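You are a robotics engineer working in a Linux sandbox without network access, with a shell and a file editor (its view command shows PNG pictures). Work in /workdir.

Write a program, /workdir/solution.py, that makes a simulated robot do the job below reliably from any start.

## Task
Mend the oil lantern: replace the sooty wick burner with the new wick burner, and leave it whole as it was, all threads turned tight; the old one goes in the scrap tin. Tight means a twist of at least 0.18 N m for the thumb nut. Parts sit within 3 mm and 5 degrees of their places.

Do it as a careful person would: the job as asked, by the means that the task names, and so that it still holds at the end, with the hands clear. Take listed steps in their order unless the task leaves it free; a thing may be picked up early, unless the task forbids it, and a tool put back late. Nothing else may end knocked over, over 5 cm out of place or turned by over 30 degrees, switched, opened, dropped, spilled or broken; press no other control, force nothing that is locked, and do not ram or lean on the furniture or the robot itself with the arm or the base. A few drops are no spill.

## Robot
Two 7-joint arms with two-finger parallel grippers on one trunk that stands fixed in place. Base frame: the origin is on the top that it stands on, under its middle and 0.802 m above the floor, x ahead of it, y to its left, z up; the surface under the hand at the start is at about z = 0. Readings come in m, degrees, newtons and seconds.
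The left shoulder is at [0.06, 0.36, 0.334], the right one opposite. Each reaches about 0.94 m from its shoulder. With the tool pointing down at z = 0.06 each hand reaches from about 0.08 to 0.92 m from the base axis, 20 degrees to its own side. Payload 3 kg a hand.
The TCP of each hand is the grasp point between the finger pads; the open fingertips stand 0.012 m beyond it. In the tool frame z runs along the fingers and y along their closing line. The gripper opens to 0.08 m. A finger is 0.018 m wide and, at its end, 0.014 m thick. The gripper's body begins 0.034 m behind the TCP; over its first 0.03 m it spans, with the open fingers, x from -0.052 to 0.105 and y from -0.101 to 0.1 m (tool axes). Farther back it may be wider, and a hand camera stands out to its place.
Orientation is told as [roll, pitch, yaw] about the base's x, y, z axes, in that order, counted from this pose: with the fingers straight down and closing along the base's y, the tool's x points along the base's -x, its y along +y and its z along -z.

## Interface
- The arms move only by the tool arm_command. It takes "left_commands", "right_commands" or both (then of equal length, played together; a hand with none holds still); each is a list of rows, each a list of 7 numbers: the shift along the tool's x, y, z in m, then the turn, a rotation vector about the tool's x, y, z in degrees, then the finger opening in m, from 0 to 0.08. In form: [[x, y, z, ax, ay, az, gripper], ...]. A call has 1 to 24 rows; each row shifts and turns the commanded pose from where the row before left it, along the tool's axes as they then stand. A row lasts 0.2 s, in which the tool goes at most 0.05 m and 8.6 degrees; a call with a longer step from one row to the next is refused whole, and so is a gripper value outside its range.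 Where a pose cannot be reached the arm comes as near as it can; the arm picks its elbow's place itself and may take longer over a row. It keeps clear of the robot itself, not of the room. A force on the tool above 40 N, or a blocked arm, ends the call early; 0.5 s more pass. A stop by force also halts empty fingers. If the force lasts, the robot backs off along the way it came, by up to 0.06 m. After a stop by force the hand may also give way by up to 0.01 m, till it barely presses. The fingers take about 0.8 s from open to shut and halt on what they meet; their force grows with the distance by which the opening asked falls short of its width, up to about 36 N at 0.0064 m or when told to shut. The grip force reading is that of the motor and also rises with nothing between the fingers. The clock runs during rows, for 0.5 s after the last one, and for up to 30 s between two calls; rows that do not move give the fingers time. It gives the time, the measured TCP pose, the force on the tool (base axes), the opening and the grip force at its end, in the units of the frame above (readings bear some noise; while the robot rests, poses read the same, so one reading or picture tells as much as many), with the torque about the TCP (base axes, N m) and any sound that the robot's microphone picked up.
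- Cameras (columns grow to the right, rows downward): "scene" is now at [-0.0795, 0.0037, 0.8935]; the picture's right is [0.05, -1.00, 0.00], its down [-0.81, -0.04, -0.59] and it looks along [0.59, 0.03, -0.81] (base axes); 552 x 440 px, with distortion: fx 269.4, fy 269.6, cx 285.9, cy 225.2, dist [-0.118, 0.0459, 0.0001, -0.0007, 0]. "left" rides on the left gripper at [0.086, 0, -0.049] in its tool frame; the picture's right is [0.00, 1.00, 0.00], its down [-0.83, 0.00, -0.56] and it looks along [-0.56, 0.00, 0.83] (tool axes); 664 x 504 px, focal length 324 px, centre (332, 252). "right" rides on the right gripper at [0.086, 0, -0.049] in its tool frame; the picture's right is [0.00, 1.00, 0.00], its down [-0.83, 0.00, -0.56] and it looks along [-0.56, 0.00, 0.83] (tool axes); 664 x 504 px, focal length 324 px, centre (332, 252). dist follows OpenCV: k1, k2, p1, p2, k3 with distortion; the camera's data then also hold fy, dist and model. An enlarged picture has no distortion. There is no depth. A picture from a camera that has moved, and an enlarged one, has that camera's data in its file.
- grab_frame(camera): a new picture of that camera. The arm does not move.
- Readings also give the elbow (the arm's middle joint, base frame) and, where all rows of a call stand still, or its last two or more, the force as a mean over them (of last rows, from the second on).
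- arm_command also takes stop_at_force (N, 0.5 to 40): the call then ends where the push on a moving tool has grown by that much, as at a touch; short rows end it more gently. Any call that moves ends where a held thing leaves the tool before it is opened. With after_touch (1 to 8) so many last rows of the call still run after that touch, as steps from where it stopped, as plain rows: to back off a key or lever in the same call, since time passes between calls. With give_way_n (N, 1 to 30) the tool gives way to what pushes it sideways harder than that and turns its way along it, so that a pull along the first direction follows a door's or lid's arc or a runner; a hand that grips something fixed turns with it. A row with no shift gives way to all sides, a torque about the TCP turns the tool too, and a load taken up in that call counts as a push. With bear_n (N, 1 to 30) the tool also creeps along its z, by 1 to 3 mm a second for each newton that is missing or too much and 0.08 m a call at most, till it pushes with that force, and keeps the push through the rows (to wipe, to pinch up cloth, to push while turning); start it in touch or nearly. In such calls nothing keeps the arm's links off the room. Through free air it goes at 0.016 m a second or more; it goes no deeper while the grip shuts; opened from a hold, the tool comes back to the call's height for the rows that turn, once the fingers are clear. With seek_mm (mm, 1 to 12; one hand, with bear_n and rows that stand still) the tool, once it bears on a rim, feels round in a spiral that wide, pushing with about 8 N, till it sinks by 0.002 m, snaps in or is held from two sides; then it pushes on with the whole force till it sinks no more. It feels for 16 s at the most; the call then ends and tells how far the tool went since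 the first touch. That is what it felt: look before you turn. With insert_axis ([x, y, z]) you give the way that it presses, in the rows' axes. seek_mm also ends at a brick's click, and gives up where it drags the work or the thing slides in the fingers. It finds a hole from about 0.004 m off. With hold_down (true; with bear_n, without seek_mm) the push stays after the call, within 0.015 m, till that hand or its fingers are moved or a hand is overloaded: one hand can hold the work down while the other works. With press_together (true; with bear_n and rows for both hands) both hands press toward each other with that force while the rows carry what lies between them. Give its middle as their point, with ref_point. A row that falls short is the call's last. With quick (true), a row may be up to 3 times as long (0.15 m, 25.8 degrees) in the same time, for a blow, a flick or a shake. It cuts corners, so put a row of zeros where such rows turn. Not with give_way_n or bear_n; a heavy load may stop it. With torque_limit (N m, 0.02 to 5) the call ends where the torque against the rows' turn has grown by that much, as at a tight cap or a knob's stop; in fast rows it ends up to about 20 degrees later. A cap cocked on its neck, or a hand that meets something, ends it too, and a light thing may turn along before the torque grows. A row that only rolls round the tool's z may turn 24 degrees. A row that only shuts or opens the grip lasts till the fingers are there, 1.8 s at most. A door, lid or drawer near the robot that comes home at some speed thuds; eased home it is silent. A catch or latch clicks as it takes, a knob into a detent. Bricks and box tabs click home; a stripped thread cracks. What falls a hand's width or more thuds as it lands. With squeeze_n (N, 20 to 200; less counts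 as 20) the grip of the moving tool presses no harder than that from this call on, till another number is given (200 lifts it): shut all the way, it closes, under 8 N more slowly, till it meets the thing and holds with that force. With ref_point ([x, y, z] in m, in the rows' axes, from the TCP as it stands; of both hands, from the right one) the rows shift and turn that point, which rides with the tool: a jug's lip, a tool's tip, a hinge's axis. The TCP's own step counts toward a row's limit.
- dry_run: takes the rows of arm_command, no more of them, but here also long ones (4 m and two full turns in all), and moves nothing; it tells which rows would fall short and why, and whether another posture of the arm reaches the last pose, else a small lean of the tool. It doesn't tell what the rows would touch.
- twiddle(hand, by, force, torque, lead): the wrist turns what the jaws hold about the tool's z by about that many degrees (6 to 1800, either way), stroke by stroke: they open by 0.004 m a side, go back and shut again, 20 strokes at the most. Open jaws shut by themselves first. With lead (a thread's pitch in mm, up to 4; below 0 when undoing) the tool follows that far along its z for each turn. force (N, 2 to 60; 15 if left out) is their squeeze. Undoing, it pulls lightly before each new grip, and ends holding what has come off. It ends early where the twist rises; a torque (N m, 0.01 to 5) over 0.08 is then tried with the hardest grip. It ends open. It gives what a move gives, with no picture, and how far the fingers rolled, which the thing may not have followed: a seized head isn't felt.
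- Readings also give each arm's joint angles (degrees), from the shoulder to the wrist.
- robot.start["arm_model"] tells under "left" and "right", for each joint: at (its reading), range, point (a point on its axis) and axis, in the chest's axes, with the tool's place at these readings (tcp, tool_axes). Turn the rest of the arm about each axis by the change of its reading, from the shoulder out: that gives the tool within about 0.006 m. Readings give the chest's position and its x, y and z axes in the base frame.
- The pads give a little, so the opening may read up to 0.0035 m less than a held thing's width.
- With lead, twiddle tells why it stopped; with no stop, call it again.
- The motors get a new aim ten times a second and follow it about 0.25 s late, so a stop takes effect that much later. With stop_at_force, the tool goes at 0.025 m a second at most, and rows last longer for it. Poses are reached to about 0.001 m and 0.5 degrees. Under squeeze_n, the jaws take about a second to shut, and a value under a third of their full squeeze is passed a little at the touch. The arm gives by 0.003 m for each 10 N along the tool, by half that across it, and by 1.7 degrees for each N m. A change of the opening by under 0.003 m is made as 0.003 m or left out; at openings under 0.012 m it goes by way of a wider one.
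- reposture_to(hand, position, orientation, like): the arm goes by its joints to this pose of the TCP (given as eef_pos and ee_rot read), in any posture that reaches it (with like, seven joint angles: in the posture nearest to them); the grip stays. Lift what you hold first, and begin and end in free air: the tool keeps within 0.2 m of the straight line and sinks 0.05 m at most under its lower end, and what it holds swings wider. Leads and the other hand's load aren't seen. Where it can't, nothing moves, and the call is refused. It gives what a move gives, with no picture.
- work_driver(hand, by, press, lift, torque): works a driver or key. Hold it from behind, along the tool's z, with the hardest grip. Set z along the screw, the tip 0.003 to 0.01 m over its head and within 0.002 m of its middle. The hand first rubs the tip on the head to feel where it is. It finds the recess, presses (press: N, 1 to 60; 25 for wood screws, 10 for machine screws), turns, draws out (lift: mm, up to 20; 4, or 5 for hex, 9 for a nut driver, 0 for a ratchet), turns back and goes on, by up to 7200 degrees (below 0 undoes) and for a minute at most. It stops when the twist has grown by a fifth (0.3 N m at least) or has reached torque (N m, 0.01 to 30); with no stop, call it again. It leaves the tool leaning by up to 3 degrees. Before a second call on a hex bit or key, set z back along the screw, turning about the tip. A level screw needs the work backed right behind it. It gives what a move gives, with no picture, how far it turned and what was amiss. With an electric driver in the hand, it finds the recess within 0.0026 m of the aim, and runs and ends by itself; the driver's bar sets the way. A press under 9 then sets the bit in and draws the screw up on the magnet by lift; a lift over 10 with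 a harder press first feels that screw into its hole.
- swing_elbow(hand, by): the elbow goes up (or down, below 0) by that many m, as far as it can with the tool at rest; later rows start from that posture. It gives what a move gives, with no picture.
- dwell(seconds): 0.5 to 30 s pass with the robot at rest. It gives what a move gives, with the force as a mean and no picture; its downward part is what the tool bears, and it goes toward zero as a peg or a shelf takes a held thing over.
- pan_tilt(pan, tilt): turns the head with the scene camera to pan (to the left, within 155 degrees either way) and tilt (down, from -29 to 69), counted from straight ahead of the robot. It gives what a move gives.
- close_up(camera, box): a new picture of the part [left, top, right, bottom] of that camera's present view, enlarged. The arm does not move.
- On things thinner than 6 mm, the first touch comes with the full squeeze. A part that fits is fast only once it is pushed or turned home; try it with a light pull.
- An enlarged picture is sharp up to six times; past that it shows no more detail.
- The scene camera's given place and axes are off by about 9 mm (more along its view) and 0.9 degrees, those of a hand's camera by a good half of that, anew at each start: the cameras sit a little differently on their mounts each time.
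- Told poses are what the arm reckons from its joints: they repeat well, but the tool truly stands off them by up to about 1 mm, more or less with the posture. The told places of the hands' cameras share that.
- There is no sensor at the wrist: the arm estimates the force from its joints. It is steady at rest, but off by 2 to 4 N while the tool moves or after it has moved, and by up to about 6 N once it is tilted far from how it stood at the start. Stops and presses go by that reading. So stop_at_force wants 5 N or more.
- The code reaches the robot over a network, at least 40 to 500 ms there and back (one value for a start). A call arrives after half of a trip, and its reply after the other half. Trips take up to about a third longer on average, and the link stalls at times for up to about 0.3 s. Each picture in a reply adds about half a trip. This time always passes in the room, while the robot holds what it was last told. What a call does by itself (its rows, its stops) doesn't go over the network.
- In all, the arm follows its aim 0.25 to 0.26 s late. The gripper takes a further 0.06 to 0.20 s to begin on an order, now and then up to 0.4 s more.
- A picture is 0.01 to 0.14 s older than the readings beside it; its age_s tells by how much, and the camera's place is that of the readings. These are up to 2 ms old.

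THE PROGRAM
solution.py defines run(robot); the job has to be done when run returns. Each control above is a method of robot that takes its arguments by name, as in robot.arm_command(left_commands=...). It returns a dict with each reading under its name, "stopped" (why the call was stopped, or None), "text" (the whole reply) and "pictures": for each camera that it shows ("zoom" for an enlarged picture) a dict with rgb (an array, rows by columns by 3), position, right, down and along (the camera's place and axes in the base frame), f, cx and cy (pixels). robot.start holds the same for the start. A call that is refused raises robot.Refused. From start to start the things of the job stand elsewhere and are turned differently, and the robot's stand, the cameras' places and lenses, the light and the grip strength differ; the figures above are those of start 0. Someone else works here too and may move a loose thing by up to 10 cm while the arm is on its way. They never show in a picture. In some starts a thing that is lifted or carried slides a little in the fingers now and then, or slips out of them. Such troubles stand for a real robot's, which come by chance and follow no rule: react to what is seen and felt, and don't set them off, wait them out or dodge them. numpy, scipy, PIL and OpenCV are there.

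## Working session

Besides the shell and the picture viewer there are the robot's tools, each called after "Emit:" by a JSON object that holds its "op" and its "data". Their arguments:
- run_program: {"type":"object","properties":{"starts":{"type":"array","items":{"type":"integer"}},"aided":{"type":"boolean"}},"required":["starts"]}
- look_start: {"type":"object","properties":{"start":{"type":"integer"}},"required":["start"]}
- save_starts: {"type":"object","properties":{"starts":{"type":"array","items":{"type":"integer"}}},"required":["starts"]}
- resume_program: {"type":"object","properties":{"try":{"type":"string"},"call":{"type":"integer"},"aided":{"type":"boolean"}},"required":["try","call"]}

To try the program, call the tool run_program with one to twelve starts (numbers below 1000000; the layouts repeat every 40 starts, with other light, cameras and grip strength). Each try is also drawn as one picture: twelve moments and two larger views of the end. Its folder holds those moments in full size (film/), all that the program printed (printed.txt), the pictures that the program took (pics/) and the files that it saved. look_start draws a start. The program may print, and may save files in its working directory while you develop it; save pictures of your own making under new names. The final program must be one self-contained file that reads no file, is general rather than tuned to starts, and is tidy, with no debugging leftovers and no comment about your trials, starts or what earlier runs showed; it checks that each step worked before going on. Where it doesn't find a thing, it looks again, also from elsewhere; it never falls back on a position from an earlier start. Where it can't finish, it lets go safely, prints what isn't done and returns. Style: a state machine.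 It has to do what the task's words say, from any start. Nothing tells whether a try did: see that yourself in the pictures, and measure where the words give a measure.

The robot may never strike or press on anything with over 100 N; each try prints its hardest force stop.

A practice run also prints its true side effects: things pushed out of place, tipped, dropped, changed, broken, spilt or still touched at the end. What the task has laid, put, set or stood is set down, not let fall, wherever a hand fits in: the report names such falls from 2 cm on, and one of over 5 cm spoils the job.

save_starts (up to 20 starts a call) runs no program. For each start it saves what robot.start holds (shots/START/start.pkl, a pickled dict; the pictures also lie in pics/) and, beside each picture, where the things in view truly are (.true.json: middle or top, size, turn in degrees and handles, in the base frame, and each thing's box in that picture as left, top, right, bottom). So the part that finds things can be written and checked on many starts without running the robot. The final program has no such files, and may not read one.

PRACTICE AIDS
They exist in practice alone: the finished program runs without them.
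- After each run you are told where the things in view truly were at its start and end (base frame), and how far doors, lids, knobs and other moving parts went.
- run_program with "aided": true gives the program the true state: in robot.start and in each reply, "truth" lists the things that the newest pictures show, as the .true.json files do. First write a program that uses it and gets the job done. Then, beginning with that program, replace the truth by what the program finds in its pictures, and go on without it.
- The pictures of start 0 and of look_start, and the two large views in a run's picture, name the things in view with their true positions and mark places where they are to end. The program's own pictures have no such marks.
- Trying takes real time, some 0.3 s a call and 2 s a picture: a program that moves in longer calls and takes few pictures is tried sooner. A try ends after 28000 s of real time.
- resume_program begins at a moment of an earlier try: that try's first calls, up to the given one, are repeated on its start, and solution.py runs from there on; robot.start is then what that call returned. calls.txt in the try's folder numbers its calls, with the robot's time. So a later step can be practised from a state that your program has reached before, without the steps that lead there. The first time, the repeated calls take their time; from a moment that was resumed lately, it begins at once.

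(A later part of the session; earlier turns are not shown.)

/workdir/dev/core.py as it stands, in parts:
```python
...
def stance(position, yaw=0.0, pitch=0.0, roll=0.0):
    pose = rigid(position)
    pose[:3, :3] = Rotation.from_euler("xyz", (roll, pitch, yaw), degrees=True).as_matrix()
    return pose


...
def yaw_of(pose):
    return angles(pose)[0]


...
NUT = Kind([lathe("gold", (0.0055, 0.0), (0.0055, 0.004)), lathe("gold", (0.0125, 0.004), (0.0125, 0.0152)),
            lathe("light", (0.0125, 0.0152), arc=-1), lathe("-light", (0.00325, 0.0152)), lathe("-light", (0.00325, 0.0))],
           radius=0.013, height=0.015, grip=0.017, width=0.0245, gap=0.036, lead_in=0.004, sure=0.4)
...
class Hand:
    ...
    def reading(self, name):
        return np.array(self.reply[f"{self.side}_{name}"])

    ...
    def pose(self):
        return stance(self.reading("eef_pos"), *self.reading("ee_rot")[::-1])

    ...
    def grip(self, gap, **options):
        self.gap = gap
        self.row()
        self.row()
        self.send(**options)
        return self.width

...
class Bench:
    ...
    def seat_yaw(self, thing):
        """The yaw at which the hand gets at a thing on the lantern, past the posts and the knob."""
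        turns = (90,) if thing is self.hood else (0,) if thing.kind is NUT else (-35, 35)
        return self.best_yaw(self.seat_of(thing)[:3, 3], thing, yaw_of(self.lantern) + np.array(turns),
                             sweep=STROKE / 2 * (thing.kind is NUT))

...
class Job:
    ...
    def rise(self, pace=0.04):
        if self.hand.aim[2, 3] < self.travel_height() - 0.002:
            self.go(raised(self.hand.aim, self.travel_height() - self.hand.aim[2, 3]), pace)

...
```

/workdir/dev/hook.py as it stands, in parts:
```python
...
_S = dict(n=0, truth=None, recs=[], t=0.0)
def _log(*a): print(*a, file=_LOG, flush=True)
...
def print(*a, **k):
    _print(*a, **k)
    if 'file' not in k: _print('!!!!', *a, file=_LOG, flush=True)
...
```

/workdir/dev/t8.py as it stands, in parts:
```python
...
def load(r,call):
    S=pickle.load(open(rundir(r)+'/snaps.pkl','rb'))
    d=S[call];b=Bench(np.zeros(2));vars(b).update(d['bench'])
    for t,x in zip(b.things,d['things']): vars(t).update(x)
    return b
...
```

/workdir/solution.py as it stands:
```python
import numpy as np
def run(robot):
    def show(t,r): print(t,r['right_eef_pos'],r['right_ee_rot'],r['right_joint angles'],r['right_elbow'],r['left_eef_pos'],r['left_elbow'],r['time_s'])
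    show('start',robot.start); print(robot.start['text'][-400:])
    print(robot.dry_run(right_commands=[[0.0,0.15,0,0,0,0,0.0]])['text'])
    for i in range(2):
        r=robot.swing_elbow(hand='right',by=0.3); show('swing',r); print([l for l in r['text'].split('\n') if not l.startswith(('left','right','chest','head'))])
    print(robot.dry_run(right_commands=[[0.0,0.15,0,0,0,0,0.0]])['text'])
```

```bash
cd /workdir/dev; sed -n 900,1380p core.py
```

```text
    def travel_height(self):
        return self.bench.lantern_top() + 0.025 + (norm(self.grasp[:3, 3]) if self.held else 0.012)

    def go(self, target, pace=0.04, **options):
        """Goes straight to the target; where it is stopped, it backs away along the way it came."""
        start = self.hand.aim
        stopped = self.hand.move(target, min(pace, 0.02) if self.held else pace, **options)
        self.check_grip()
        if stopped:
            self.bench.blocked.append(target)
            self.hand.move(start, 0.01)
            raise Setback("the hand was stopped on its way")

    def rise(self, pace=0.04):
        if self.hand.aim[2, 3] < self.travel_height() - 0.002:
            self.go(raised(self.hand.aim, self.travel_height() - self.hand.aim[2, 3]), pace)

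    def travel(self, target):
        """Goes up, across over the top of the lantern, and down to the target."""
        self.rise()
        self.go(raised(target, max(self.travel_height() - target[2, 3], 0)))
        if target[2, 3] < self.travel_height() - 0.001:
            self.go(target)

    def check_grip(self):
        thing = self.held
        if thing and ("left the tool" in str(self.hand.reply["stopped"]) or self.hand.width < 0.45 * thing.kind.width):
            self.held, thing.pose, thing.astray = None, self.hand.pose @ self.grasp, True
            raise Setback(f"the {thing.name} slipped out of the fingers")

    def pinch(self, thing):
        width = self.hand.grip(0.0, squeeze_n=thing.kind.squeeze)
        if abs(width - thing.kind.width) > (0.5 * thing.kind.width if thing.astray else 0.004):
            raise Setback(f"the fingers did not close on the {thing.name}")
        return width

    def take(self, thing, pose, target):
        """Brings the open fingers round the thing at this pose, takes hold of it and lifts it."""
        self.go(target, 0.005, stop_at_force=8)
        self.pinch(thing)
        self.now_holding(thing, pose)
        self.go(self.hand.aim @ rigid((0, 0, 0.05 if thing.astray else 0.02)), 0.003, stop_at_force=12)
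        self.rise(0.01)

    def now_holding(self, thing, pose):
        if thing.kind is not HOOD and not thing.astray:
            pose = stance(pose[:3, 3], yaw_of(self.hand.pose))
        self.held, self.grasp = thing, inv(self.hand.pose) @ pose
        thing.pose, thing.fitted = pose, False

    def lower(self, target, beyond=0.002):
        """Lowers the held thing till it bears, twice if that was early; tells how far above the target that was."""
        for _ in range(2):
            self.hand.press(self.hand.aim[2, 3] - target[2, 3] + beyond, 5)
            self.check_grip()
            short = self.hand.pose[2, 3] - target[2, 3]
            if short < 0.0015:
                break
        return short

    def set_down(self, target, floor):
        """Sets the held thing down by touch, on a floor at this height, with the hand over this target."""
        thing = self.held
        gap = min(lowest(thing.kind.shape, target @ self.grasp), target[2, 3] - 0.015) - floor
        target = raised(target, -gap)
        self.travel(raised(target, 0.045))
        self.go(raised(target, 0.014), 0.005, stop_at_force=8)
        if self.lower(target, 0.008) > 0.012:
            self.bench.blocked.append(target)
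            raise Setback(f"something is in the way of the {thing.name}")
        pose = self.hand.pose @ self.grasp
        thing.pose = pose if thing.astray else stance((*pose[:2, 3], floor), yaw_of(pose))
        self.let_go()

    def open_fingers(self):
        self.hand.row_to(raised(self.hand.aim, max(self.hand.pose[2, 3] - self.hand.aim[2, 3], 0)))
        self.hand.grip(self.held.kind.gap)
        self.held = None

    def let_go(self):
        kind = self.held.kind
        self.open_fingers()
        self.go(raised(self.hand.aim, kind.height - kind.grip + 0.035), 0.01)

    def holding_at(self, pose, yaw):
        """The pose of the hand, at about this yaw, that brings the held thing to that upright pose."""
        return stance(pose[:3, 3], yaw + 90 * round(yaw_of(self.grasp) / 90)) @ inv(self.grasp)

    def hover_at_seat(self, thing, turn=0):
        """Brings the hand over a thing's seat and checks where the lantern is; gives the yaw to work at.

        With something in it, the hand goes a little farther, so that the camera sees past that.
        """
        bench, beyond = self.bench, rigid((0.025 + 0.3 * thing.kind.height if self.held else 0, 0, 0))
        for _ in range(3):
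            self.travel(stance((*bench.seat_of(thing)[:2, 3], self.travel_height()), bench.seat_yaw(thing) + turn) @ beyond)
            view = self.look()
            if self.held:
                self.see_held(view)
            if self.see_lantern(view) < 0.004:
                return bench.seat_yaw(thing) + turn
        raise Setback("the lantern does not keep still")

    def feel_in(self, target, lead_in):
        """Tries the held thing on its seat at one spot after another; tells whether it went in."""
        for offset in PECKS:
            above = rigid(offset) @ raised(target, lead_in + 0.004)
            if self.hand.aim[2, 3] < above[2, 3]:
                self.go(raised(self.hand.aim, above[2, 3] - self.hand.aim[2, 3]), 0.002)
            self.go(raised(above, 0.001), 0.002, stop_at_force=8)
            short = self.lower(target)
            if short < min(0.45 * lead_in, 0.003):
                return True
            if short > lead_in + 0.003:
                break
        return False

    # ---- working a nut

    def centre_on(self, nut, turn):
        """Measures the nut on its stud and brings the open fingers round it, at this turn from the line of the posts."""
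        for _ in range(3):
            view = self.look()
            self.see_lantern(view)
            pose = self.see_seated(nut, [view])
            target = stance(pose[:3, 3] + (0, 0, NUT.grip), self.bench.seat_yaw(nut) + turn)
            if self.hand.aim[2, 3] - target[2, 3] < 0.01:
                self.go(target, 0.005)
                return pose
            self.go(target, 0.005, stop_at_force=8)
        raise Setback(f"the fingers do not get round the {nut.name}")

    def stroke(self, nut, angle, **options):
        start = yaw_of(self.hand.aim)
        self.pinch(nut)
        self.hand.roll(angle)
        if options:
            self.hand.send(**options)
        self.roll_back(start)

    def roll_back(self, yaw):
        self.hand.gap = NUT.gap
        self.hand.row()
        self.hand.roll(yaw - yaw_of(self.hand.aim))
        self.hand.send()

    def comes_free(self, nut, pose):
        """Lifts the nut a little. If the lantern comes along, it puts both back."""
        self.pinch(nut)
        self.hand.roll(STROKE / 2)
        self.hand.send()
        self.see_lantern(self.look())
        self.now_holding(nut, pose)
        start = self.hand.aim
        self.go(raised(start, 0.004), 0.001)
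        view, shape = self.look(), self.bench.lantern_shape()
        view.screen(points_of(NUT.shape, view.hand @ self.grasp))
        stayed, came = (fit([view], shape, raised(self.bench.lantern, lift), TURNING, (4, 3, 2)) for lift in (0, 0.004))
        if came.quality > stayed.quality:
            self.go(start, 0.001)
            self.held, nut.fitted = None, True
            self.roll_back(yaw_of(start) - STROKE / 2)
        return not nut.fitted

    def twist(self):
        """Rolls the hand on by a small step; gives the torque that the wrist then reads."""
        self.hand.roll(-STROKE / 9, 5)
        self.hand.send()
        return self.hand.reading("wrist_torque")[2]

    def turn_till_tight(self, nut, idle):
        """Makes one stroke in small steps, bearing down so that the lantern stays put.

        The nut is tight once the wrist feels the twist and the nut holds against the hand, that is,
        once its knurls force the jaws apart or it takes the lantern along.
        """
        before, twists, widths = yaw_of(self.bench.lantern), [], [self.pinch(nut)]
        self.hand.row_to(raised(self.hand.aim, -0.0025))
        for _ in range(9):
            twists.append(self.twist() - idle)
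            widths.append(self.hand.width)
            if max(twists) > 0.75 * TIGHT:
                self.see_lantern(self.look())
                holds = widths[-1] - min(widths) > 0.0005 or before - yaw_of(self.bench.lantern) > 2.5
                if holds and max(twists) > TIGHT:
                    return True
        return False

    # ---- states of the job

    def survey(self):
        bench = self.bench
        Hand(self.robot, "left").move(stance(IDLE_PLACE))
        self.travel(stance(SURVEY_PLACES[0]))
        self.mount, self.grey = np.eye(4), grey_of(self.robot.grab_frame(camera="right")["pictures"]["right"])
        self.overview = self.look_over_table()
        guesses = [stance((x, y, LEVEL), yaw) for x in (0.52, 0.62, 0.72) for y in ticks(0.2, 0.1) - 0.15 for yaw in ticks(12, 3)]
        board = locate(self.overview, BOARD, guesses, lattice(ticks(0.05, 0.01), ticks(0.05, 0.01)), TURNING, blur=5)
        bench.board = board.pose
        view = self.overview[self.visits[State.SURVEY] % len(self.overview)]
        lantern = search([view], bench.lantern_shape(), bench.all_over(), np.arange(-20, 160, 15), blur=5)
        if board.quality < 0.1 or lantern.quality < 0.25:
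            raise Setback("cannot find the lantern on the board")
        bench.lantern = lantern.pose
        return State.CALIBRATE

    def calibrate(self):
        """Finds where the camera really sits on the hand, from views of the lantern all round."""
        bench, shape, views = self.bench, self.bench.lantern_shape(), []
        for yaw, aside, height in ((-20, 0.06, 0.29), (40, -0.06, 0.29), (110, 0.06, 0.27), (190, -0.05, 0.27),
                                   (160, 0, 0.23), (85, 0, 0.23), (10, 0, 0.23)):
            self.travel(bench.leaning(np.r_[bench.lantern[:2, 3] + aside * unit(yaw + 90), height], yaw))
            views.append(self.look())
            if len(views) == 1:
                bench.lantern = search(views, shape, [bench.lantern[:3, 3]], yaw_of(bench.lantern) + ticks(10, 5)).pose
        seen = fit(views, shape, bench.lantern, TURNING, (30, 30, 20, 15, 10, 6, 4, 3, 2, 2), (0.01,) * 3 + (1,) * 3)
        if seen.quality < 0.7:
            raise Setback("the views of the lantern do not agree")
        bench.lantern, self.mount = seen.pose, inv(views[0].told) @ views[0].camera
        self.first_yaw = yaw_of(seen.pose)
        self.overview += views
        return State.TAKE_STOCK

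    def take_stock(self):
        """Finds the tin, the new burner and the bare parts of the board, and allots the parking spots."""
        bench, views = self.bench, self.overview
        for view in views:
            view.camera = view.told @ self.mount
        bench.board = fit(views[:len(SURVEY_PLACES)], BOARD, bench.board, TURNING, (12, 8, 4, 2)).pose
        cells = carry(bench.board, lattice(*(ticks(half - 0.015, 0.005) for half in BOARD_HALF)))
        bare = np.zeros(len(cells), bool)
        for view in views:
            pixels = view.pixels(cells)
            bare |= view.shows(pixels) & (sample(view.cue("grey"), pixels[:, None])[:, 0] > 0.7)
            for part in bench.lantern_shape():
                view.screen(carry(bench.lantern, part.points))
        tin = search(views, TIN, bench.all_over(), np.arange(0, 180, 15), blur=5)
        if tin.quality < 0.3:
            raise Setback("cannot find the scrap tin")
        new = search(views, NEW_BURNER.shape, bench.all_over())
        bench.tin, bench.new.pose, bench.new.astray = tin.pose, new.pose, new.quality < NEW_BURNER.sure
        if not bench.new.astray:
            bare |= norm(cells - new.pose[:3, 3], axis=1) < NEW_BURNER.radius + 0.006
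        bench.clutter = cells[~bare, :2]
        for thing in (bench.chimney, bench.hood, *bench.nuts):
            thing.spot = bench.free_spot(thing)
        return State.NEXT_TASK

    def next_task(self):
        if not self.tasks:
            return State.FIND_LANTERN if self.lantern_lost else State.INSPECT
        thing, goal = self.tasks[0]
        if not self.held and self.hand.gap != thing.kind.gap:
            self.hand.grip(thing.kind.gap)
        if self.lantern_lost:
            return State.FIND_LANTERN
        if self.held:
            return State.STAND_UP if thing.astray and goal is not State.SCRAP else goal
        if thing.astray:
            return State.HUNT
        if not thing.fitted:
            return State.PICK_UP
        if thing.kind is NUT:
            return State.SCREW_DOWN if goal is State.FIT else State.UNSCREW
        return self.task_done() if goal is State.FIT else State.TAKE_OFF

    def unscrew(self):
        nut, goal = self.tasks[0]
        self.hover_at_seat(nut, -STROKE / 2)
        spare = 0
        for _ in range(24):
            pose = self.centre_on(nut, -STROKE / 2)
            spare += nut.rise > THREAD_LENGTH - 0.0007
            if spare > 3 and self.comes_free(nut, pose):
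                self.go(raised(self.hand.aim, 0.01), 0.002, stop_at_force=12)
                self.rise(0.01)
                return goal
            for _ in range(2):
                self.stroke(nut, STROKE)
        raise Setback(f"the {nut.name} does not come loose")

    def take_off(self):
        thing, goal = self.tasks[0]
        yaw = self.hover_at_seat(thing)
        seat = self.bench.seat_of(thing)
        self.take(thing, seat, stance(seat[:3, 3] + (0, 0, thing.kind.grip), yaw))
        return goal

    def pick_up(self):
        bench, (thing, goal) = self.bench, self.tasks[0]
        self.see_standing(thing, self.look_at(thing.pose[:3, 3], bench.pick_yaw(thing)))
        if not bench.stands_free(thing):
            return State.RETRIEVE
        yaw = bench.pick_yaw(thing)
        self.travel(stance(thing.pose[:3, 3] + (0, 0, thing.kind.height + 0.035), yaw))
        if self.see_standing(thing, self.look()) > 0.008:
            raise Setback(f"the {thing.name} has been moved")
        self.take(thing, thing.pose, stance(thing.pose[:3, 3] + (0, 0, thing.kind.grip), yaw))
        return goal

    def park(self):
        thing = self.held
        thing.spot = self.bench.free_spot(thing)
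        self.set_down(self.holding_at(rigid(thing.spot), self.bench.best_yaw(thing.spot, thing)), LEVEL)
        self.see_standing(thing, self.look())
        return self.task_done()

    def scrap(self):
        bench, old = self.bench, self.held
        places = bench.tin[:3, 3] + lattice(ticks(0.1, 0.1), ticks(0.1, 0.1))
        views = [self.look_at(bench.tin[:3, 3], bench.bearing(bench.tin[:3, 3]))]
        if self.visits[State.SCRAP] > 1:
            views, places = views + self.look_over_table(), bench.all_over()
        seen = search(views, TIN, places, np.arange(0, 180, 15), blur=5)
        if seen.quality < 0.3:
            raise Setback("cannot find the scrap tin")
        bench.tin = seen.pose
        yaw = bench.best_yaw(bench.tin[:3, 3], old, [yaw_of(bench.tin) + 90])
        self.set_down(bench.leaning(bench.tin[:3, 3], yaw), LEVEL + TIN_FLOOR)
        if old.astray:
            return State.HUNT
        self.see_standing(old, self.look())
        return self.task_done() if bench.is_in_tin(old) else State.HUNT

    def fit(self):
        thing, bench = self.held, self.bench
        is_nut, lead_in = thing.kind is NUT, thing.kind.lead_in
        thing.rise = THREAD_LENGTH * is_nut
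        yaw = self.hover_at_seat(thing, STROKE / 2 * is_nut)
        target = self.holding_at(bench.seat_of(thing), yaw)
        self.go(raised(target, self.hand.aim[2, 3] - target[2, 3]))
        self.go(raised(target, lead_in + 0.012), 0.005, stop_at_force=8)
        if not self.feel_in(target, lead_in):
            thing.astray = self.visits[State.FIT] % 2 == 0  # every other time, it is taken afresh
            raise Setback(f"the {thing.name} does not go into its place")
        thing.fitted = True
        if is_nut:
            axis = (self.hand.aim @ self.grasp)[:3, 3]
            for _ in range(12):
                self.hand.row_to(rigid(axis, (0, 0, -STROKE / 12)) @ rigid(-axis) @ self.hand.aim)
            self.hand.send()
            self.open_fingers()
            self.roll_back(yaw)
            return State.SCREW_DOWN
        self.let_go()
        if thing is not bench.chimney:  # the glass does not show against the base; the hood's seating proves it
            self.see_seated(thing, [self.look()])
        return self.task_done()

    def screw_down(self):
        nut = self.tasks[0].thing
        if norm(self.hand.aim[:3, 3] - self.bench.seat_of(nut)[:3, 3]) > 0.025:
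            self.hover_at_seat(nut, STROKE / 2)
        rises = []
        while len(rises) < 5 or rises[-5] - rises[-1] > 0.0008:
            self.centre_on(nut, STROKE / 2)
            rises.append(nut.rise)
            if nut.rise < 0.001:
                return State.TIGHTEN
            for _ in range(2):
                self.stroke(nut, -STROKE, torque_limit=0.35)
        if nut.rise < 0.002:
            return State.TIGHTEN
        print(f"The {nut.name} does not run down its thread, so it is started again.")
        return State.UNSCREW

    def tighten(self):
        nut, start = self.tasks[0].thing, yaw_of(self.hand.aim)
        idle = np.mean([self.twist() for _ in range(9)])
        self.roll_back(start)
        for _ in range(10):
            tight = self.turn_till_tight(nut, idle)
            self.hand.grip(NUT.gap)
            self.roll_back(start)
            self.centre_on(nut, STROKE / 2)
            if tight and nut.rise < 0.002:
                self.rise(0.01)
                nut.rise = 0.0
                return self.task_done()
        raise Setback(f"the {nut.name} does not tighten")

    def inspect(self):
        bench = self.bench
        views = [self.look_at(bench.lantern[:3, 3], yaw) for yaw in bench.within_wrist(bench.lantern[:3, 3], [yaw_of(bench.lantern) + 90])]
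        self.see_lantern(views[0])
        for thing in (bench.hood, *bench.nuts):
            self.tasks.append(Task(thing, State.FIT))
            if abs(self.see_seated(thing, views) - bench.lantern @ thing.seat)[:3, 3].max() > 0.003:
                raise Setback(f"the {thing.name} does not sit in its place")
            self.tasks.pop()
        if abs(yaw_of(bench.lantern) - self.first_yaw) > 15:
            return State.TURN_BACK
        print("The lantern is mended.")
        return State.WITHDRAW

    def withdraw(self):
        """Sets down what the hand still holds, and takes the hand out of the way."""
        if self.held:
            spot = self.bench.free_spot(self.held)
            self.set_down(stance(spot, self.bench.best_yaw(spot, self.held)), LEVEL)
        if self.hand.gap == 0:
            self.hand.grip(min(self.hand.width + 0.012, FULLY_OPEN))
        self.travel(stance(SURVEY_PLACES[0]))
        return State.DONE

    # ---- states for putting things right

    def find_lantern(self):
        bench = self.bench
        seen = search(self.look_over_table(), bench.lantern_shape(), bench.all_over(), yaw_of(bench.lantern) + ticks(75, 15), blur=5)
        if seen.quality < 0.3:
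            raise Setback("cannot find the lantern")
        bench.lantern, self.lantern_lost = seen.pose, False
        return State.NEXT_TASK

    def hunt(self):
        """Looks for a stray thing around its last place, then all over the table, and sees how it lies."""
        bench, (thing, goal) = self.bench, self.tasks[0]
        thing.astray, place, turn = True, np.r_[thing.pose[:2, 3], LEVEL], -15 * (self.visits[State.HUNT] % 3)
        self.rise()
        views = self.look_around(place, turn)
        seen = self.see_fallen(thing, views, place + lattice((-0.05, 0.05), (-0.05, 0.05)), range(0, 181, 30))
        if seen.quality < 0.8 * thing.kind.sure:
            views += self.look_over_table()
            lead = self.see_fallen(thing, views, bench.all_over(0.1) - (0, 0, LEVEL / 2), (0, 90)).pose
            place = np.r_[points_of(thing.kind.shape, lead).mean(0)[:2], LEVEL]
            seen = self.see_fallen(thing, self.look_around(place, turn), [place, place - (0, 0, LEVEL)], range(0, 181, 30))
            if seen.quality < 0.8 * thing.kind.sure:
                self.false_leads.append(points_of(thing.kind.shape, lead).mean(0))
                raise Setback(f"cannot find the {thing.name}")
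        thing.pose = seen.pose
        if bench.is_seated(thing):
            thing.fitted, thing.astray = True, False
            thing.rise = max(thing.pose[2, 3] - (bench.lantern @ thing.seat)[2, 3], 0) * (thing.kind is NUT)
            return State.NEXT_TASK
        if goal is State.SCRAP and bench.is_in_tin(thing):
            return self.task_done()
        if not bench.stands_free(thing):
            return State.RETRIEVE
        thing.pose, thing.astray = stance((*thing.pose[:2, 3], LEVEL), yaw_of(thing.pose)), False
        return self.task_done() if goal is State.PARK else State.PICK_UP

    def retrieve(self):
        thing = self.tasks[0].thing
        thing.astray = True
        target = self.bench.way_to_take(thing)
        self.travel(raised(target @ rigid((0, 0, 0.05)), 0.03))
        self.go(target @ rigid((0, 0, 0.05)), 0.005, stop_at_force=8)
        self.take(thing, thing.pose, target)
        return State.NEXT_TASK

    def stand_up(self):
        self.set_down(self.bench.way_to_stand(self.held, self.grasp), LEVEL)
        return State.HUNT

    def turn_back(self):
        """Turns the whole lantern back by its knob, after the work on the nuts has dragged it round."""
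        bench, turn = self.bench, self.first_yaw - yaw_of(self.bench.lantern)
        knob = stance(bench.seat_of(bench.hood)[:3, 3] + (0, 0, HOOD.grip), bench.seat_yaw(bench.nuts[0]))
        self.hand.grip(HOOD.gap)
        self.travel(raised(knob, 0.04))
        self.go(knob, 0.005, stop_at_force=8)
        self.pinch(bench.hood)
        self.hand.roll(np.clip(turn, -40, 40), 2)
        self.hand.send()
        self.hand.grip(HOOD.gap)
        return State.FIND_LANTERN

    def give_up(self):
        for thing, goal in self.tasks:
            print(f"Not done: {goal.name.lower()} the {thing.name}.")
        if not self.tasks:
            print("Not done: the lantern did not pass the last look.")
        return State.WITHDRAW


def run(robot):
    Job(robot).run()
```

```bash
cd /workdir/dev; cat hook.py; echo ------; cat inj.py; echo ------; cat mk.sh ex.sh lg.sh; echo -----; cat rc.py; echo ----; cat res.py; cat t8.py; cat ov.py; ls /workdir /workdir/tries 2>/dev/null | head -80
```

```text
# ======== dev hooks ========
import pickle as _pk, time as _tm, traceback as _tb
np.set_printoptions(precision=4, suppress=True, linewidth=220)
_LOG = open('log.txt', 'w')
_S = dict(n=0, truth=None, recs=[], t=0.0)
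def _log(*a): print(*a, file=_LOG, flush=True)
_print = print
def print(*a, **k):
    _print(*a, **k)
    if 'file' not in k: _print('!!!!', *a, file=_LOG, flush=True)
def _fmt(p): return f"({p[0,3]*1000:.1f},{p[1,3]*1000:.1f},{p[2,3]*1000:.1f}) y{angles(p)[0]:.1f} p{angles(p)[1]:.1f} r{angles(p)[2]:.1f}"
_SH = {'lantern base': 'L', 'new wick burner': 'new', 'glass chimney': 'ch', 'lantern hood': 'hd', 'thumb nut': 'n', 'sooty wick burner': 'old', 'scrap tin': 'tin'}
class _Proxy:
    def __init__(s, r): s._r = r; s.start = r.start; s.Refused = r.Refused; s.last = {}
    def __getattr__(s, name):
        f = getattr(s._r, name)
        def call(**k):
            rep = f(**k); _S['n'] += 1
            if name in ('grab_frame', 'close_up'):
                for p in rep['pictures'].values(): p['n'] = _S['n']
                if 'truth' in rep:
                    _log(f"#{_S['n']} T", ' '.join(f"{_SH[t['name']]}({t['centre'][0]*1000:.0f},{t['centre'][1]*1000:.0f},{t['foot_top_z'][0]*1000:.0f} y{t['yaw']:.0f}{' t%d' % t['tilt'] if t['tilt'] else ''})" for t in rep['truth'] if t['name'] in _SH and 'centre' in t))
                else: _log(f"#{_S['n']} pic")
            else:
                _S['t'] = rep['time_s']
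                if name != 'arm_command': _log(f"#{_S['n']} {name} {k} F{rep.get('right_mean force')} T{rep['right_wrist_torque']}")
            return rep
        return call
_vi = View.__init__
def _view_init(s, picture, hand, mount, grey):
    _vi(s, picture, hand, mount, grey); s.n = picture.get('n', 0); s.grey = grey; s.off = np.array(picture['position']) - s.told[:3, 3]
View.__init__ = _view_init
_send = Hand.send
def _send2(s, **o):
    aim = s.aim.copy(); n = len(s.rows); r = _send(s, **o); rep = s.reply
    extra = ' | '.join(l for l in rep['text'].split('\n') if not l.startswith(('chest', 'head', 'left', 'right', 'time', 'stops so far')))
    _log(f"#{_S['n']} {rep['time_s']:.0f}s {s.side[0]} {n}r {_fmt(aim)} e{np.round((s.pose-aim)[:3,3]*1000,1)} {np.round(angles(s.pose)-angles(aim),1)} F{s.reading('ft_force')} Tz{s.reading('wrist_torque')[2]} w{s.reading('width')*1000:.1f}/{s.gap*1000:.0f} {' '.join(f'{k[:4]}{v}' for k, v in o.items())} {extra.replace('(right hand)', '')[:110]}")
    return r
Hand.send = _send2
_depth = [0]
def _wrapfit(f, name):
    def g(views, shape, *a, **k):
        _depth[0] += 1; t0 = _tm.process_time()
        try: r = f(views, shape, *a, **k)
        finally: _depth[0] -= 1
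        if not _depth[0]:
            who = _tb.extract_stack()[-2].name; extra = f' tilt{tilt_of(r.pose):.0f} head{heading_of(r.pose[:3,2]):.0f} mid{np.round(points_of(shape, r.pose).mean(0)*1000)}' if who == 'see_fallen' else ''
            _log(f"    [{len(_S['recs'])}] {who}.{name} {[v.n for v in views]} {_fmt(r.pose)} q{r.quality:.2f} {_tm.process_time()-t0:.1f}s{extra}")
            _S['recs'].append(dict(who=who, name=name, views=[dict(n=v.n, camera=v.camera, told=v.told, hand=v.hand, off=v.off, grey=v.grey, screens=[h.corners for h in v.screens]) for v in views], shape=[tuple(p) for p in shape], args=a, kw={x: y for x, y in k.items() if x != 'credible'}, pose=r.pose, q=r.quality))
        return r
    return g
fit = _wrapfit(fit, 'fit'); locate = _wrapfit(locate, 'locate'); search = _wrapfit(search, 'search')
_RESUME = None; _SNAPS = {}
def _snap(s, name):
    import copy
    pick = lambda o: {k: v for k, v in vars(o).items() if isinstance(v, (np.ndarray, float, int)) or k in ('offsets', 'false_leads')}
    th = s.bench.things
    _SNAPS[_S['n']] = copy.deepcopy(dict(state=name, job=pick(s), bench=pick(s.bench), things=[{k: v for k, v in vars(t).items() if k != 'kind'} for t in th],
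        tasks=[(th.index(t), g.name) for t, g in s.tasks], held=th.index(s.held) if s.held else None, aim=s.hand.aim, gap=s.hand.gap))
def _restore(s):
    global _RESUME
    d, _RESUME = _RESUME, None
    th = s.bench.things
    vars(s).update(d['job']); vars(s.bench).update(d['bench'])
    for t, v in zip(th, d['things']): vars(t).update(v)
    s.tasks = [Task(th[i], State[g]) for i, g in d['tasks']]
    s.held = None if d['held'] is None else th[d['held']]
    s.hand.aim, s.hand.gap = d['aim'], d['gap']
    return _first(s, State[d['state'].upper()])
def _first(s, state): return state
def _wrapstate(name):
    f = getattr(Job, name)
    def g(s):
        _log(f"== {name.upper()} {s.tasks[0].thing.name if s.tasks else ''} t={_S['t']:.0f} call {_S['n']}")
        if name == 'survey' and _RESUME: return _restore(s)
        _snap(s, name)
        r = f(s)
        if name == 'calibrate': _log('mount', _fmt(s.mount))
        if name == 'take_stock': _log('spots', [t.spot for t in s.bench.things], 'clutter', len(s.bench.clutter))
        return r
    setattr(Job, name, g)
for _st in State:
    if _st is not State.DONE: _wrapstate(_st.name.lower())
_sh = Job.see_held
def _sh2(s, *a, **k):
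    r = _sh(s, *a, **k); _log('      grasp', _fmt(s.grasp)); return r
Job.see_held = _sh2
def run(robot):
    try: Job(_Proxy(robot)).run()
    except Exception:
        _log(_tb.format_exc()); raise
    finally: _pk.dump(_S['recs'], open('recs.pkl', 'wb')); _pk.dump(_SNAPS, open('snaps.pkl', 'wb'))
------

# ======== test drops ========
_PLAN = None
def _plan(s):
    rng = np.random.default_rng(int(abs(s.robot.start['right_eef_pos'][0]) * 1e4) + _SEED)
    picks = rng.choice(_TASKS, _COUNT, replace=False)
    return {int(10 - k): (rng.uniform(*_SHARE), rng.random() < _TUMBLE, rng.choice([-1, 1]) * rng.uniform(35, 55)) for k in picks}
_go = Job.go
def _go2(s, target, pace=0.04, **o):
    global _PLAN
    if _PLAN is None: _PLAN = _plan(s); _log('plan', _PLAN)
    far = norm((target - s.hand.aim)[:2, 3]) > 0.1
    if s.held and far and len(s.tasks) in _PLAN:
        share, tumble, pitch = _PLAN.pop(len(s.tasks))
        c = coordinates(s.hand.aim); c += share * (coordinates(target) - c)
        _go(s, stance(c[:3], *c[3:]))
        if tumble and s.held: _go(s, stance(c[:3] + (0, 0, 0.02), c[3], pitch * (0.6 if s.held.kind is CHIMNEY else 1)))
        s.hand.grip(min(s.held.kind.gap + 0.01, 0.08)); s.hand.grip(0.0)
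        if tumble: s.hand.move(stance(c[:3] + (0, 0, 0.02), *c[3:]))
        _log('TESTDROP', s.held.name, tumble)
        s.check_grip()
    return _go(s, target, pace, **o)
Job.go = _go2
_SEED, _COUNT, _TASKS, _SHARE, _TUMBLE = 0, 3, [0, 1, 2, 4, 5, 7, 8, 9], (0.3, 0.7), 0.7
------
#!/bin/sh
cd /workdir/dev && cat core.py hook.py > ../solution.py && python3 -m py_compile ../solution.py && echo built
#!/bin/sh
cd /workdir/dev && cat core.py hook.py $1 > ../solution.py && python3 -m py_compile ../solution.py && echo built
#!/bin/bash
# lg.sh run 'state regex' nlines [occurrence] [truth filter]
f=$(ls -d /workdir/runs/$1*|head -1)/log.txt
n=$(grep -nE "$2" $f | sed -n "${4:-1}p" | cut -d: -f1)
sed -n "$((n-${6:-0})),$((n+$3))p" $f | python3 -c "
import sys,re
keep='${5:-}'.split(',')
for l in sys.stdin:
    l=l.rstrip()
    m=re.match(r'(#\d+ T) (.*)',l)
    if m and keep!=['']: l=m[1]+' '+' '.join(x for x in re.findall(r'\w+\(.*?\)',m[2]) if x.split('(')[0] in keep)
    l=re.sub(r'the force on the tool changed.*','force',l).replace('stopped in ','').replace(' p0.0 r0.0','').replace(' p-0.0 r0.0','').replace(' p0.0 r-0.0','').replace(' p-0.0 r-0.0','')
    print(re.sub(r'(?<=[\[ ]) +','',l)[:190])
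"
-----
# recovery digest
import sys,re,glob
K={'first thumb nut':'n','second thumb nut':'n','hood':'hd','chimney':'ch','sooty burner':'old','new burner':'new'}
for r in sys.argv[1:]:
  for d in sorted(glob.glob(f'/workdir/runs/{r}*')):
    L=open(d+'/log.txt').read().split('\n');T='';key='';out=[];st='';prev='';pecks=0
    for l in L:
        m=re.match(r'== (\w+) (.*) t=(\d+) call (\d+)',l)
        if m:
            if st=='FIT' and pecks>2: out.append(f'   {name}: {pecks} presses')
            st,name=m[1],m[2];key=K.get(name,'');pecks=0
            if st in('RETRIEVE','STAND_UP','FIND_LANTERN'): out.append(f'   {st}@{m[4]}')
        if 'stop5' in l: pecks+=1
        m=re.match(r'#\d+ T (.*)',l)
        if m: T=' '.join(x for x in re.findall(r'\w+\(.*?\)',m[1]) if x.split('(')[0]==key)
        if l.startswith('!!!!') and 'mended' not in l:
            m=re.match(r'(#\d+) \S+ r \S+ \((.*?)\).*?e\[(.*?)\]',prev)
            p=[round(float(a)+float(b)) for a,b in zip(m[2].split(','),m[3].split())] if m else ''
            out.append(f'{l[5:]} {m[1] if m else ""} at {p}')
        if 'see_fallen' in l: out.append('   '+re.sub(r'\s+',' ',l.split('see_fallen.locate')[0]+l[l.index(' q'):])+' T '+T)
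        if 'leant' in l or 'passed its limit' in l or 'blocked' in l or 'heard' in l and 'left the tool' not in l: out.append('   '+l.split()[0]+' '+st+' '+re.sub(r'.*w\d+\.\d/\d+','',l)[:80])
        if re.match(r'#\d+ \d+s',l): prev=l
    if out: print('---',d.split('/')[-1]); print('\n'.join(out[:40]))
----
# res.py run call [extra.py]: build a solution.py that goes on from the snapshot at that call
import sys,glob,pickle,base64,py_compile
run=sorted(glob.glob(f'/workdir/runs/{sys.argv[1]}*'))[0]
d=pickle.load(open(run+'/snaps.pkl','rb'))[int(sys.argv[2])]
t=open('/workdir/dev/core.py').read()+open('/workdir/dev/hook.py').read()
t+=f"\nimport base64\n_RESUME=_pk.loads(base64.b64decode({base64.b64encode(pickle.dumps(d))!r}))\n"
if len(sys.argv)>3: t+=open(sys.argv[3]).read()
open('/workdir/solution.py','w').write(t);py_compile.compile('/workdir/solution.py',doraise=True);print('built',d['state'])
from ov import *
import time
def load(r,call):
    S=pickle.load(open(rundir(r)+'/snaps.pkl','rb'))
    d=S[call];b=Bench(np.zeros(2));vars(b).update(d['bench'])
    for t,x in zip(b.things,d['things']): vars(t).update(x)
    return b
if __name__=='__main__':
    b=load('031_start21',283);t=time.time();h=b.way_to_take(b.new);print(coordinates(h),b.clearance(h,b.new),time.time()-t, np.sum(norm(b.clutter-(.657,-.346),axis=1)<.03))
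    for d in sorted(glob.glob('/workdir/runs/031*')):
        r=d.split('/')[-1];b=load(r,24)
        for t in b.things: t.spot=None
        out=[]
        for t in (b.chimney,b.hood,*b.nuts):
            t.spot=b.free_spot(t);out.append(b.open_cells(t)[1].max())
        # all parked
        for t in (b.chimney,b.hood,*b.nuts): t.pose=stance(t.spot);t.fitted=False
        tp=[]
        for t in (b.nuts[0],b.new,b.chimney):
            spot,yaw=b.turning_place(t);place=spot+(0,0,t.kind.grip)
            tp.append((np.round(spot[:2],2),round(yaw),[round(1000*b.clearance(stance(place,yaw,p),t)) for p in PITCHES[[0,-1]]]))
        print(r,np.round(out,3),tp)
# overlay recorded fits: python3 ov.py run cols scale rec[,rec..]   (rec or rec:viewindex, or pN for a bare picture)
import sys,json,glob,pickle,cv2,numpy as np
from core import *
sys.path.insert(0,'/workdir')
from mont import mont
np.set_printoptions(precision=4,suppress=True,linewidth=200)
LENS0=np.array([[0,0.8271,0.562,-0.086],[1,0,0,0],[0,0.562,-0.8271,0.049],[0,0,0,1]])
def rundir(r): return sorted(glob.glob(f'/workdir/runs/{r}*'))[0]
def picture(run,n):
    ns=[int(l.split()[0]) for l in open(run+'/calls.txt') if 'grab_frame' in l or 'close_up' in l]
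    F=[x for x in sorted(glob.glob(f'{run}/pics/*.png'),key=lambda x:int(x.split('/')[-1].split('_')[0])) if not x.split('/')[-1].startswith('000')]
    assert len(ns)==len(F),(len(ns),len(F))
    f=F[ns.index(n)]
    p=json.load(open(f[:-3]+'json'));p['rgb']=cv2.imread(f)[:,:,::-1];return p
def mkview(run,d):
    v=View(picture(run,d['n']),d['hand'] if 'hand' in d else d['told']@inv(LENS0),inv(d['told'])@d['camera'],d['grey']);v.screens=[Hull(c) for c in d['screens']];return v
def recs(run): return pickle.load(open(run+'/recs.pkl','rb'))
def draw(v,shape,pose,scale=2,label=''):
    im=cv2.resize((np.clip(v.rgb*185,0,255)).astype(np.uint8)[:,:,::-1],None,fx=scale,fy=scale,interpolation=cv2.INTER_CUBIC)
    for cue,X,N in v.outline(shape,pose):
        f=v.pixels(carry(pose,X));o,s=v.edges(cue,f,N,2)
        for p,oo,ss in zip(f,o,s):
            cv2.circle(im,tuple(np.round(((p+.5)*scale-.5)*8).astype(int)),12,(0,0,255) if not ss else (255,0,255) if abs(oo)>1.2 else (255,255,0),-1,cv2.LINE_AA,3)
    cv2.putText(im,label,(8,36),0,1.1,(0,255,255),2)
    return im
if __name__=='__main__':
    ims=[]
    for spec in sys.argv[3:]:
        r,items=spec.split('/');run=rundir(r);R=recs(run)
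        for it in items.split(','):
            if it[0]=='p':
                im=cv2.resize(picture(run,int(it[1:]))['rgb'][:,:,::-1].copy(),None,fx=2,fy=2);cv2.putText(im,f'{r} {it}',(8,36),0,1.1,(0,255,255),2);ims.append(im);continue
            i,k=(it.split(':')+['0'])[:2];rec=R[int(i)];d=rec['views'][int(k)]
            ims.append(draw(mkview(run,d),[Part(*p) for p in rec['shape']],rec['pose'],label=f"{r} [{i}] {rec['who']} #{d['n']} q{rec['q']:.2f}"))
    mont(ims,'/workdir/v/m1.png',int(sys.argv[1]),float(sys.argv[2]))
/workdir:
__pycache__
cues.py
dev
e1.py
e2.py
e3.py
lib0.py
mont.py
pics
runs
shots
solution.py
start0
summ.py
sv.py
v
```

```bash
cd /workdir/runs; ls | tail -40; ls 032_start25*; sed -n 130,160p 032_start25*/calls.txt | cut -c1-200; cd ../dev; python3 rc.py 032_start25 032_start30
```

```text
024_start1
024_start4
025_start4
026_start4
027_start0
027_start2
027_start3
027_start5
028_start1
028_start10
028_start11
028_start12
028_start6
028_start7
028_start8
028_start9
029_start1
030_start12
030_start6
031_start13
031_start14
031_start15
031_start16
031_start17
031_start18
031_start19
031_start20
031_start21
031_start22
031_start23
031_start24
032_start19
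032_start21
032_start25
032_start26
032_start27
032_start28
032_start29
032_start30
033_start25
calls.txt
film
film.png
log.txt
pics
printed.txt
recs.pkl
solution.py
130 272.9 s arm_command
131 274.6 s arm_command
132 279.4 s arm_command
133 279.8 s grab_frame
134 284.6 s arm_command
135 284.9 s grab_frame
136 289.8 s arm_command
137 290.1 s grab_frame
138 304.9 s arm_command
139 307.2 s arm_command
140 310.2 s arm_command
141 314.1 s arm_command
142 315.7 s arm_command
143 320.8 s arm_command
144 325.8 s arm_command
145 332.0 s arm_command
146 335.3 s arm_command
147 338.3 s arm_command
148 341.3 s arm_command
149 343.0 s arm_command
150 345.4 s arm_command
151 347.9 s arm_command
152 350.9 s arm_command
153 351.2 s grab_frame
154 356.1 s arm_command
155 356.4 s grab_frame
156 361.3 s arm_command
157 361.6 s grab_frame
158 371.8 s arm_command
159 372.1 s grab_frame
160 372.7 s grab_frame
--- 032_start25
   #129 PARK   heard: thud
PARK: the first thumb nut slipped out of the fingers #130 at [650, -212, 233]
    [48] q0.90 8.2s tilt2 head-168 mid[ 650. -212. 18.] T n(650,-212,10 y-69) n(754,-117,155 y59)
   RETRIEVE@137
   STAND_UP@144
    [49] q0.77 5.7s tilt3 head2 mid[ 565. -452. 18.] T n(565,-452,10 y-178) n(754,-117,155 y59)
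SCRAP: the hand was stopped on its way #302 at [729, -154, 214]
SCRAP: the hand was stopped on its way #309 at [728, -154, 214]
SCRAP: the hand was stopped on its way #316 at [727, -154, 215]
SCRAP: the hand was stopped on its way #323 at [726, -154, 215]
SCRAP: the hand was stopped on its way #330 at [726, -153, 215]
SCRAP: the hand was stopped on its way #337 at [726, -154, 214]
SCRAP: the hand was stopped on its way #344 at [725, -153, 214]
SCRAP: the hand was stopped on its way #351 at [725, -153, 214]
SCRAP: the hand was stopped on its way #358 at [725, -154, 214]
SCRAP: the hand was stopped on its way #365 at [726, -154, 214]
Not done: scrap the sooty burner. #365 at [726, -154, 214]
Not done: fit the new burner. #365 at [726, -154, 214]
Not done: fit the chimney. #365 at [726, -154, 214]
Not done: fit the hood. #365 at [726, -154, 214]
Not done: fit the first thumb nut. #365 at [726, -154, 214]
Not done: fit the second thumb nut. #365 at [726, -154, 214]
--- 032_start30
   #229 PARK   heard: thud
PARK: the second thumb nut slipped out of the fingers #231 at [661, -288, 253]
    [80] q0.79 6.1s tilt177 head89 mid[ 609. -308. 18.] T n(763,-281,10 y62) n(609,-308,10 y172 t180)
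   RETRIEVE@238
   STAND_UP@246
    [81] q0.64 4.5s tilt90 head-127 mid[ 579. -437. 23.] T n(763,-281,10 y62) n(580,-438,10 y-37 t90)
   RETRIEVE@261
   STAND_UP@268
    [82] q0.82 4.2s tilt2 head-5 mid[ 557. -450. 18.] T n(763,-281,10 y62) n(558,-450,10 y-100)
   #292 PARK   heard: thud
PARK: the hood slipped out of the fingers #293 at [634, -181, 218]
    [84] q0.60 15.4s tilt109 head-170 mid[ 602. -137. 30.] T hd(608,-136,-1 y101 t110)
   RETRIEVE@300
   STAND_UP@307
    [85] q0.73 11.5s tilt109 head-109 mid[ 571. -266. 30.] T hd(573,-261,-1 y161 t110)
   RETRIEVE@321
RETRIEVE: the hand was stopped on its way #326 at [570, -268, 80]
    [86] q0.75 13.1s tilt110 head-110 mid[ 571. -266. 30.] T hd(574,-261,-1 y161 t110)
   RETRIEVE@333
   STAND_UP@340
    [87] q0.90 13.5s tilt0 head102 mid[ 669. -247. 35.] T hd(670,-247,10 y41)
PARK: the hand was stopped on its way #367 at [698, -94, 282]
SCRAP: the hand was stopped on its way #389 at [697, -95, 215]
SCRAP: the hand was stopped on its way #395 at [698, -95, 215]
SCRAP: the hand was stopped on its way #401 at [697, -94, 215]
SCRAP: the hand was stopped on its way #407 at [698, -94, 215]
SCRAP: the hand was stopped on its way #413 at [698, -94, 215]
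SCRAP: the hand was stopped on its way #419 at [697, -93, 215]
SCRAP: the hand was stopped on its way #425 at [697, -93, 216]
SCRAP: the hand was stopped on its way #431 at [698, -93, 214]
SCRAP: the hand was stopped on its way #437 at [698, -92, 214]
SCRAP: the hand was stopped on its way #443 at [698, -92, 214]
Not done: scrap the sooty burner. #443 at [698, -92, 214]
Not done: fit the new burner. #443 at [698, -92, 214]
Not done: fit the chimney. #443 at [698, -92, 214]
Not done: fit the hood. #443 at [698, -92, 214]
Not done: fit the first thumb nut. #443 at [698, -92, 214]
Not done: fit the second thumb nut. #443 at [698, -92, 214]
WITHDRAW: the hand was stopped on its way #450 at [698, -91, 214]
```

```bash
cd /workdir; python3 - <<'E'
import pickle,glob,numpy as np
s=pickle.load(open(sorted(glob.glob('shots/*/start.pkl'))[0],'rb'))
import pprint
pprint.pprint(s['arm_model']['right'],width=180)
print([k for k in s])
E
```

```text
{'at': [-0.71, -19.18, 1.02, 134.98, 0.21, 64.25, 0.01],
 'axis': [[0.0, 0.0, 1.0], [0.0123, 0.9999, 0.0], [-0.3286, 0.0041, 0.9445], [-0.0044, 1.0, -0.0058], [0.9003, 0.0015, -0.4353], [-0.0028, 1.0, -0.0025], [-0.0009, -0.0025, -1.0]],
 'point': [[0.06, -0.36, 0.0],
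           [0.06, -0.36, 0.0],
           [-0.0438, -0.3587, 0.2985],
           [0.0341, -0.3582, 0.3256],
           [0.4157, -0.3571, 0.2327],
           [0.4157, -0.3571, 0.2327],
           [0.5036, -0.3571, 0.1256]],
 'range': [[-164.0, 164.0], [-99.0, 99.0], [-164.0, 164.0], [6.0, 174.0], [-164.0, 164.0], [-33.0, 179.0], [-209.0, 119.0]],
 'slides': [False, False, False, False, False, False, False],
 'tcp': [0.5035, -0.3573, 0.0256],
 'tool_axes': [[-1.0, -0.0026, 0.0009], [-0.0026, 1.0, -0.0025], [-0.0009, -0.0025, -1.0]]}
['stopped', 'text', 'time_s', 'left_eef_pos', 'left_ee_rot', 'left_ft_force', 'left_wrist_torque', 'left_width', 'left_grip_force', 'left_joint angles', 'left_elbow', 'right_eef_pos', 'right_ee_rot', 'right_ft_force', 'right_wrist_torque', 'right_width', 'right_grip_force', 'right_joint angles', 'right_elbow', 'chest position', 'chest axes', 'head pan, tilt', 'pictures', 'arm_model']
```

```bash
cd /workdir/dev; python3 - <<'E'
import re
h=open('hook.py').read()
h=h.replace("""w{s.reading('width')*1000:.1f}/{s.gap*1000:.0f} {' '""","""w{s.reading('width')*1000:.1f}/{s.gap*1000:.0f} J{','.join('%.0f' % j for j in s.reading('joint angles'))} {' '""")
h=h.replace("""if name != 'arm_command': _log(f"#{_S['n']} {name} {k} F{rep.get('right_mean force')} T{rep['right_wrist_torque']}")""","""if name != 'arm_command': _log(f"#{_S['n']} {name} {k} J{rep['right_joint angles']} {rep['right_eef_pos']} {rep['right_ee_rot']} {rep['stopped']}")""")
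open('hook.py','w').write(h)
c=open('core.py').read()
old="""            target = stance(pose[:3, 3] + (0, 0, NUT.grip), self.bench.seat_yaw(nut) + turn)
"""
new="""            yaw = yaw_of(self.bench.lantern) + turn
            target = stance(pose[:3, 3] + (0, 0, NUT.grip), yaw + 180 * round((yaw_of(self.hand.aim) - yaw) / 180))
"""
assert old in c
c=c.replace(old,new)
old="""            self.hand.grip(thing.kind.gap)
        if self.lantern_lost:
"""
new="""            self.hand.grip(thing.kind.gap)
        self.rise(0.01)
        if self.lantern_lost:
"""
assert old in c
c=c.replace(old,new)
open('core.py','w').write(c)
E
./ex.sh inj.py
```

```text
built
```

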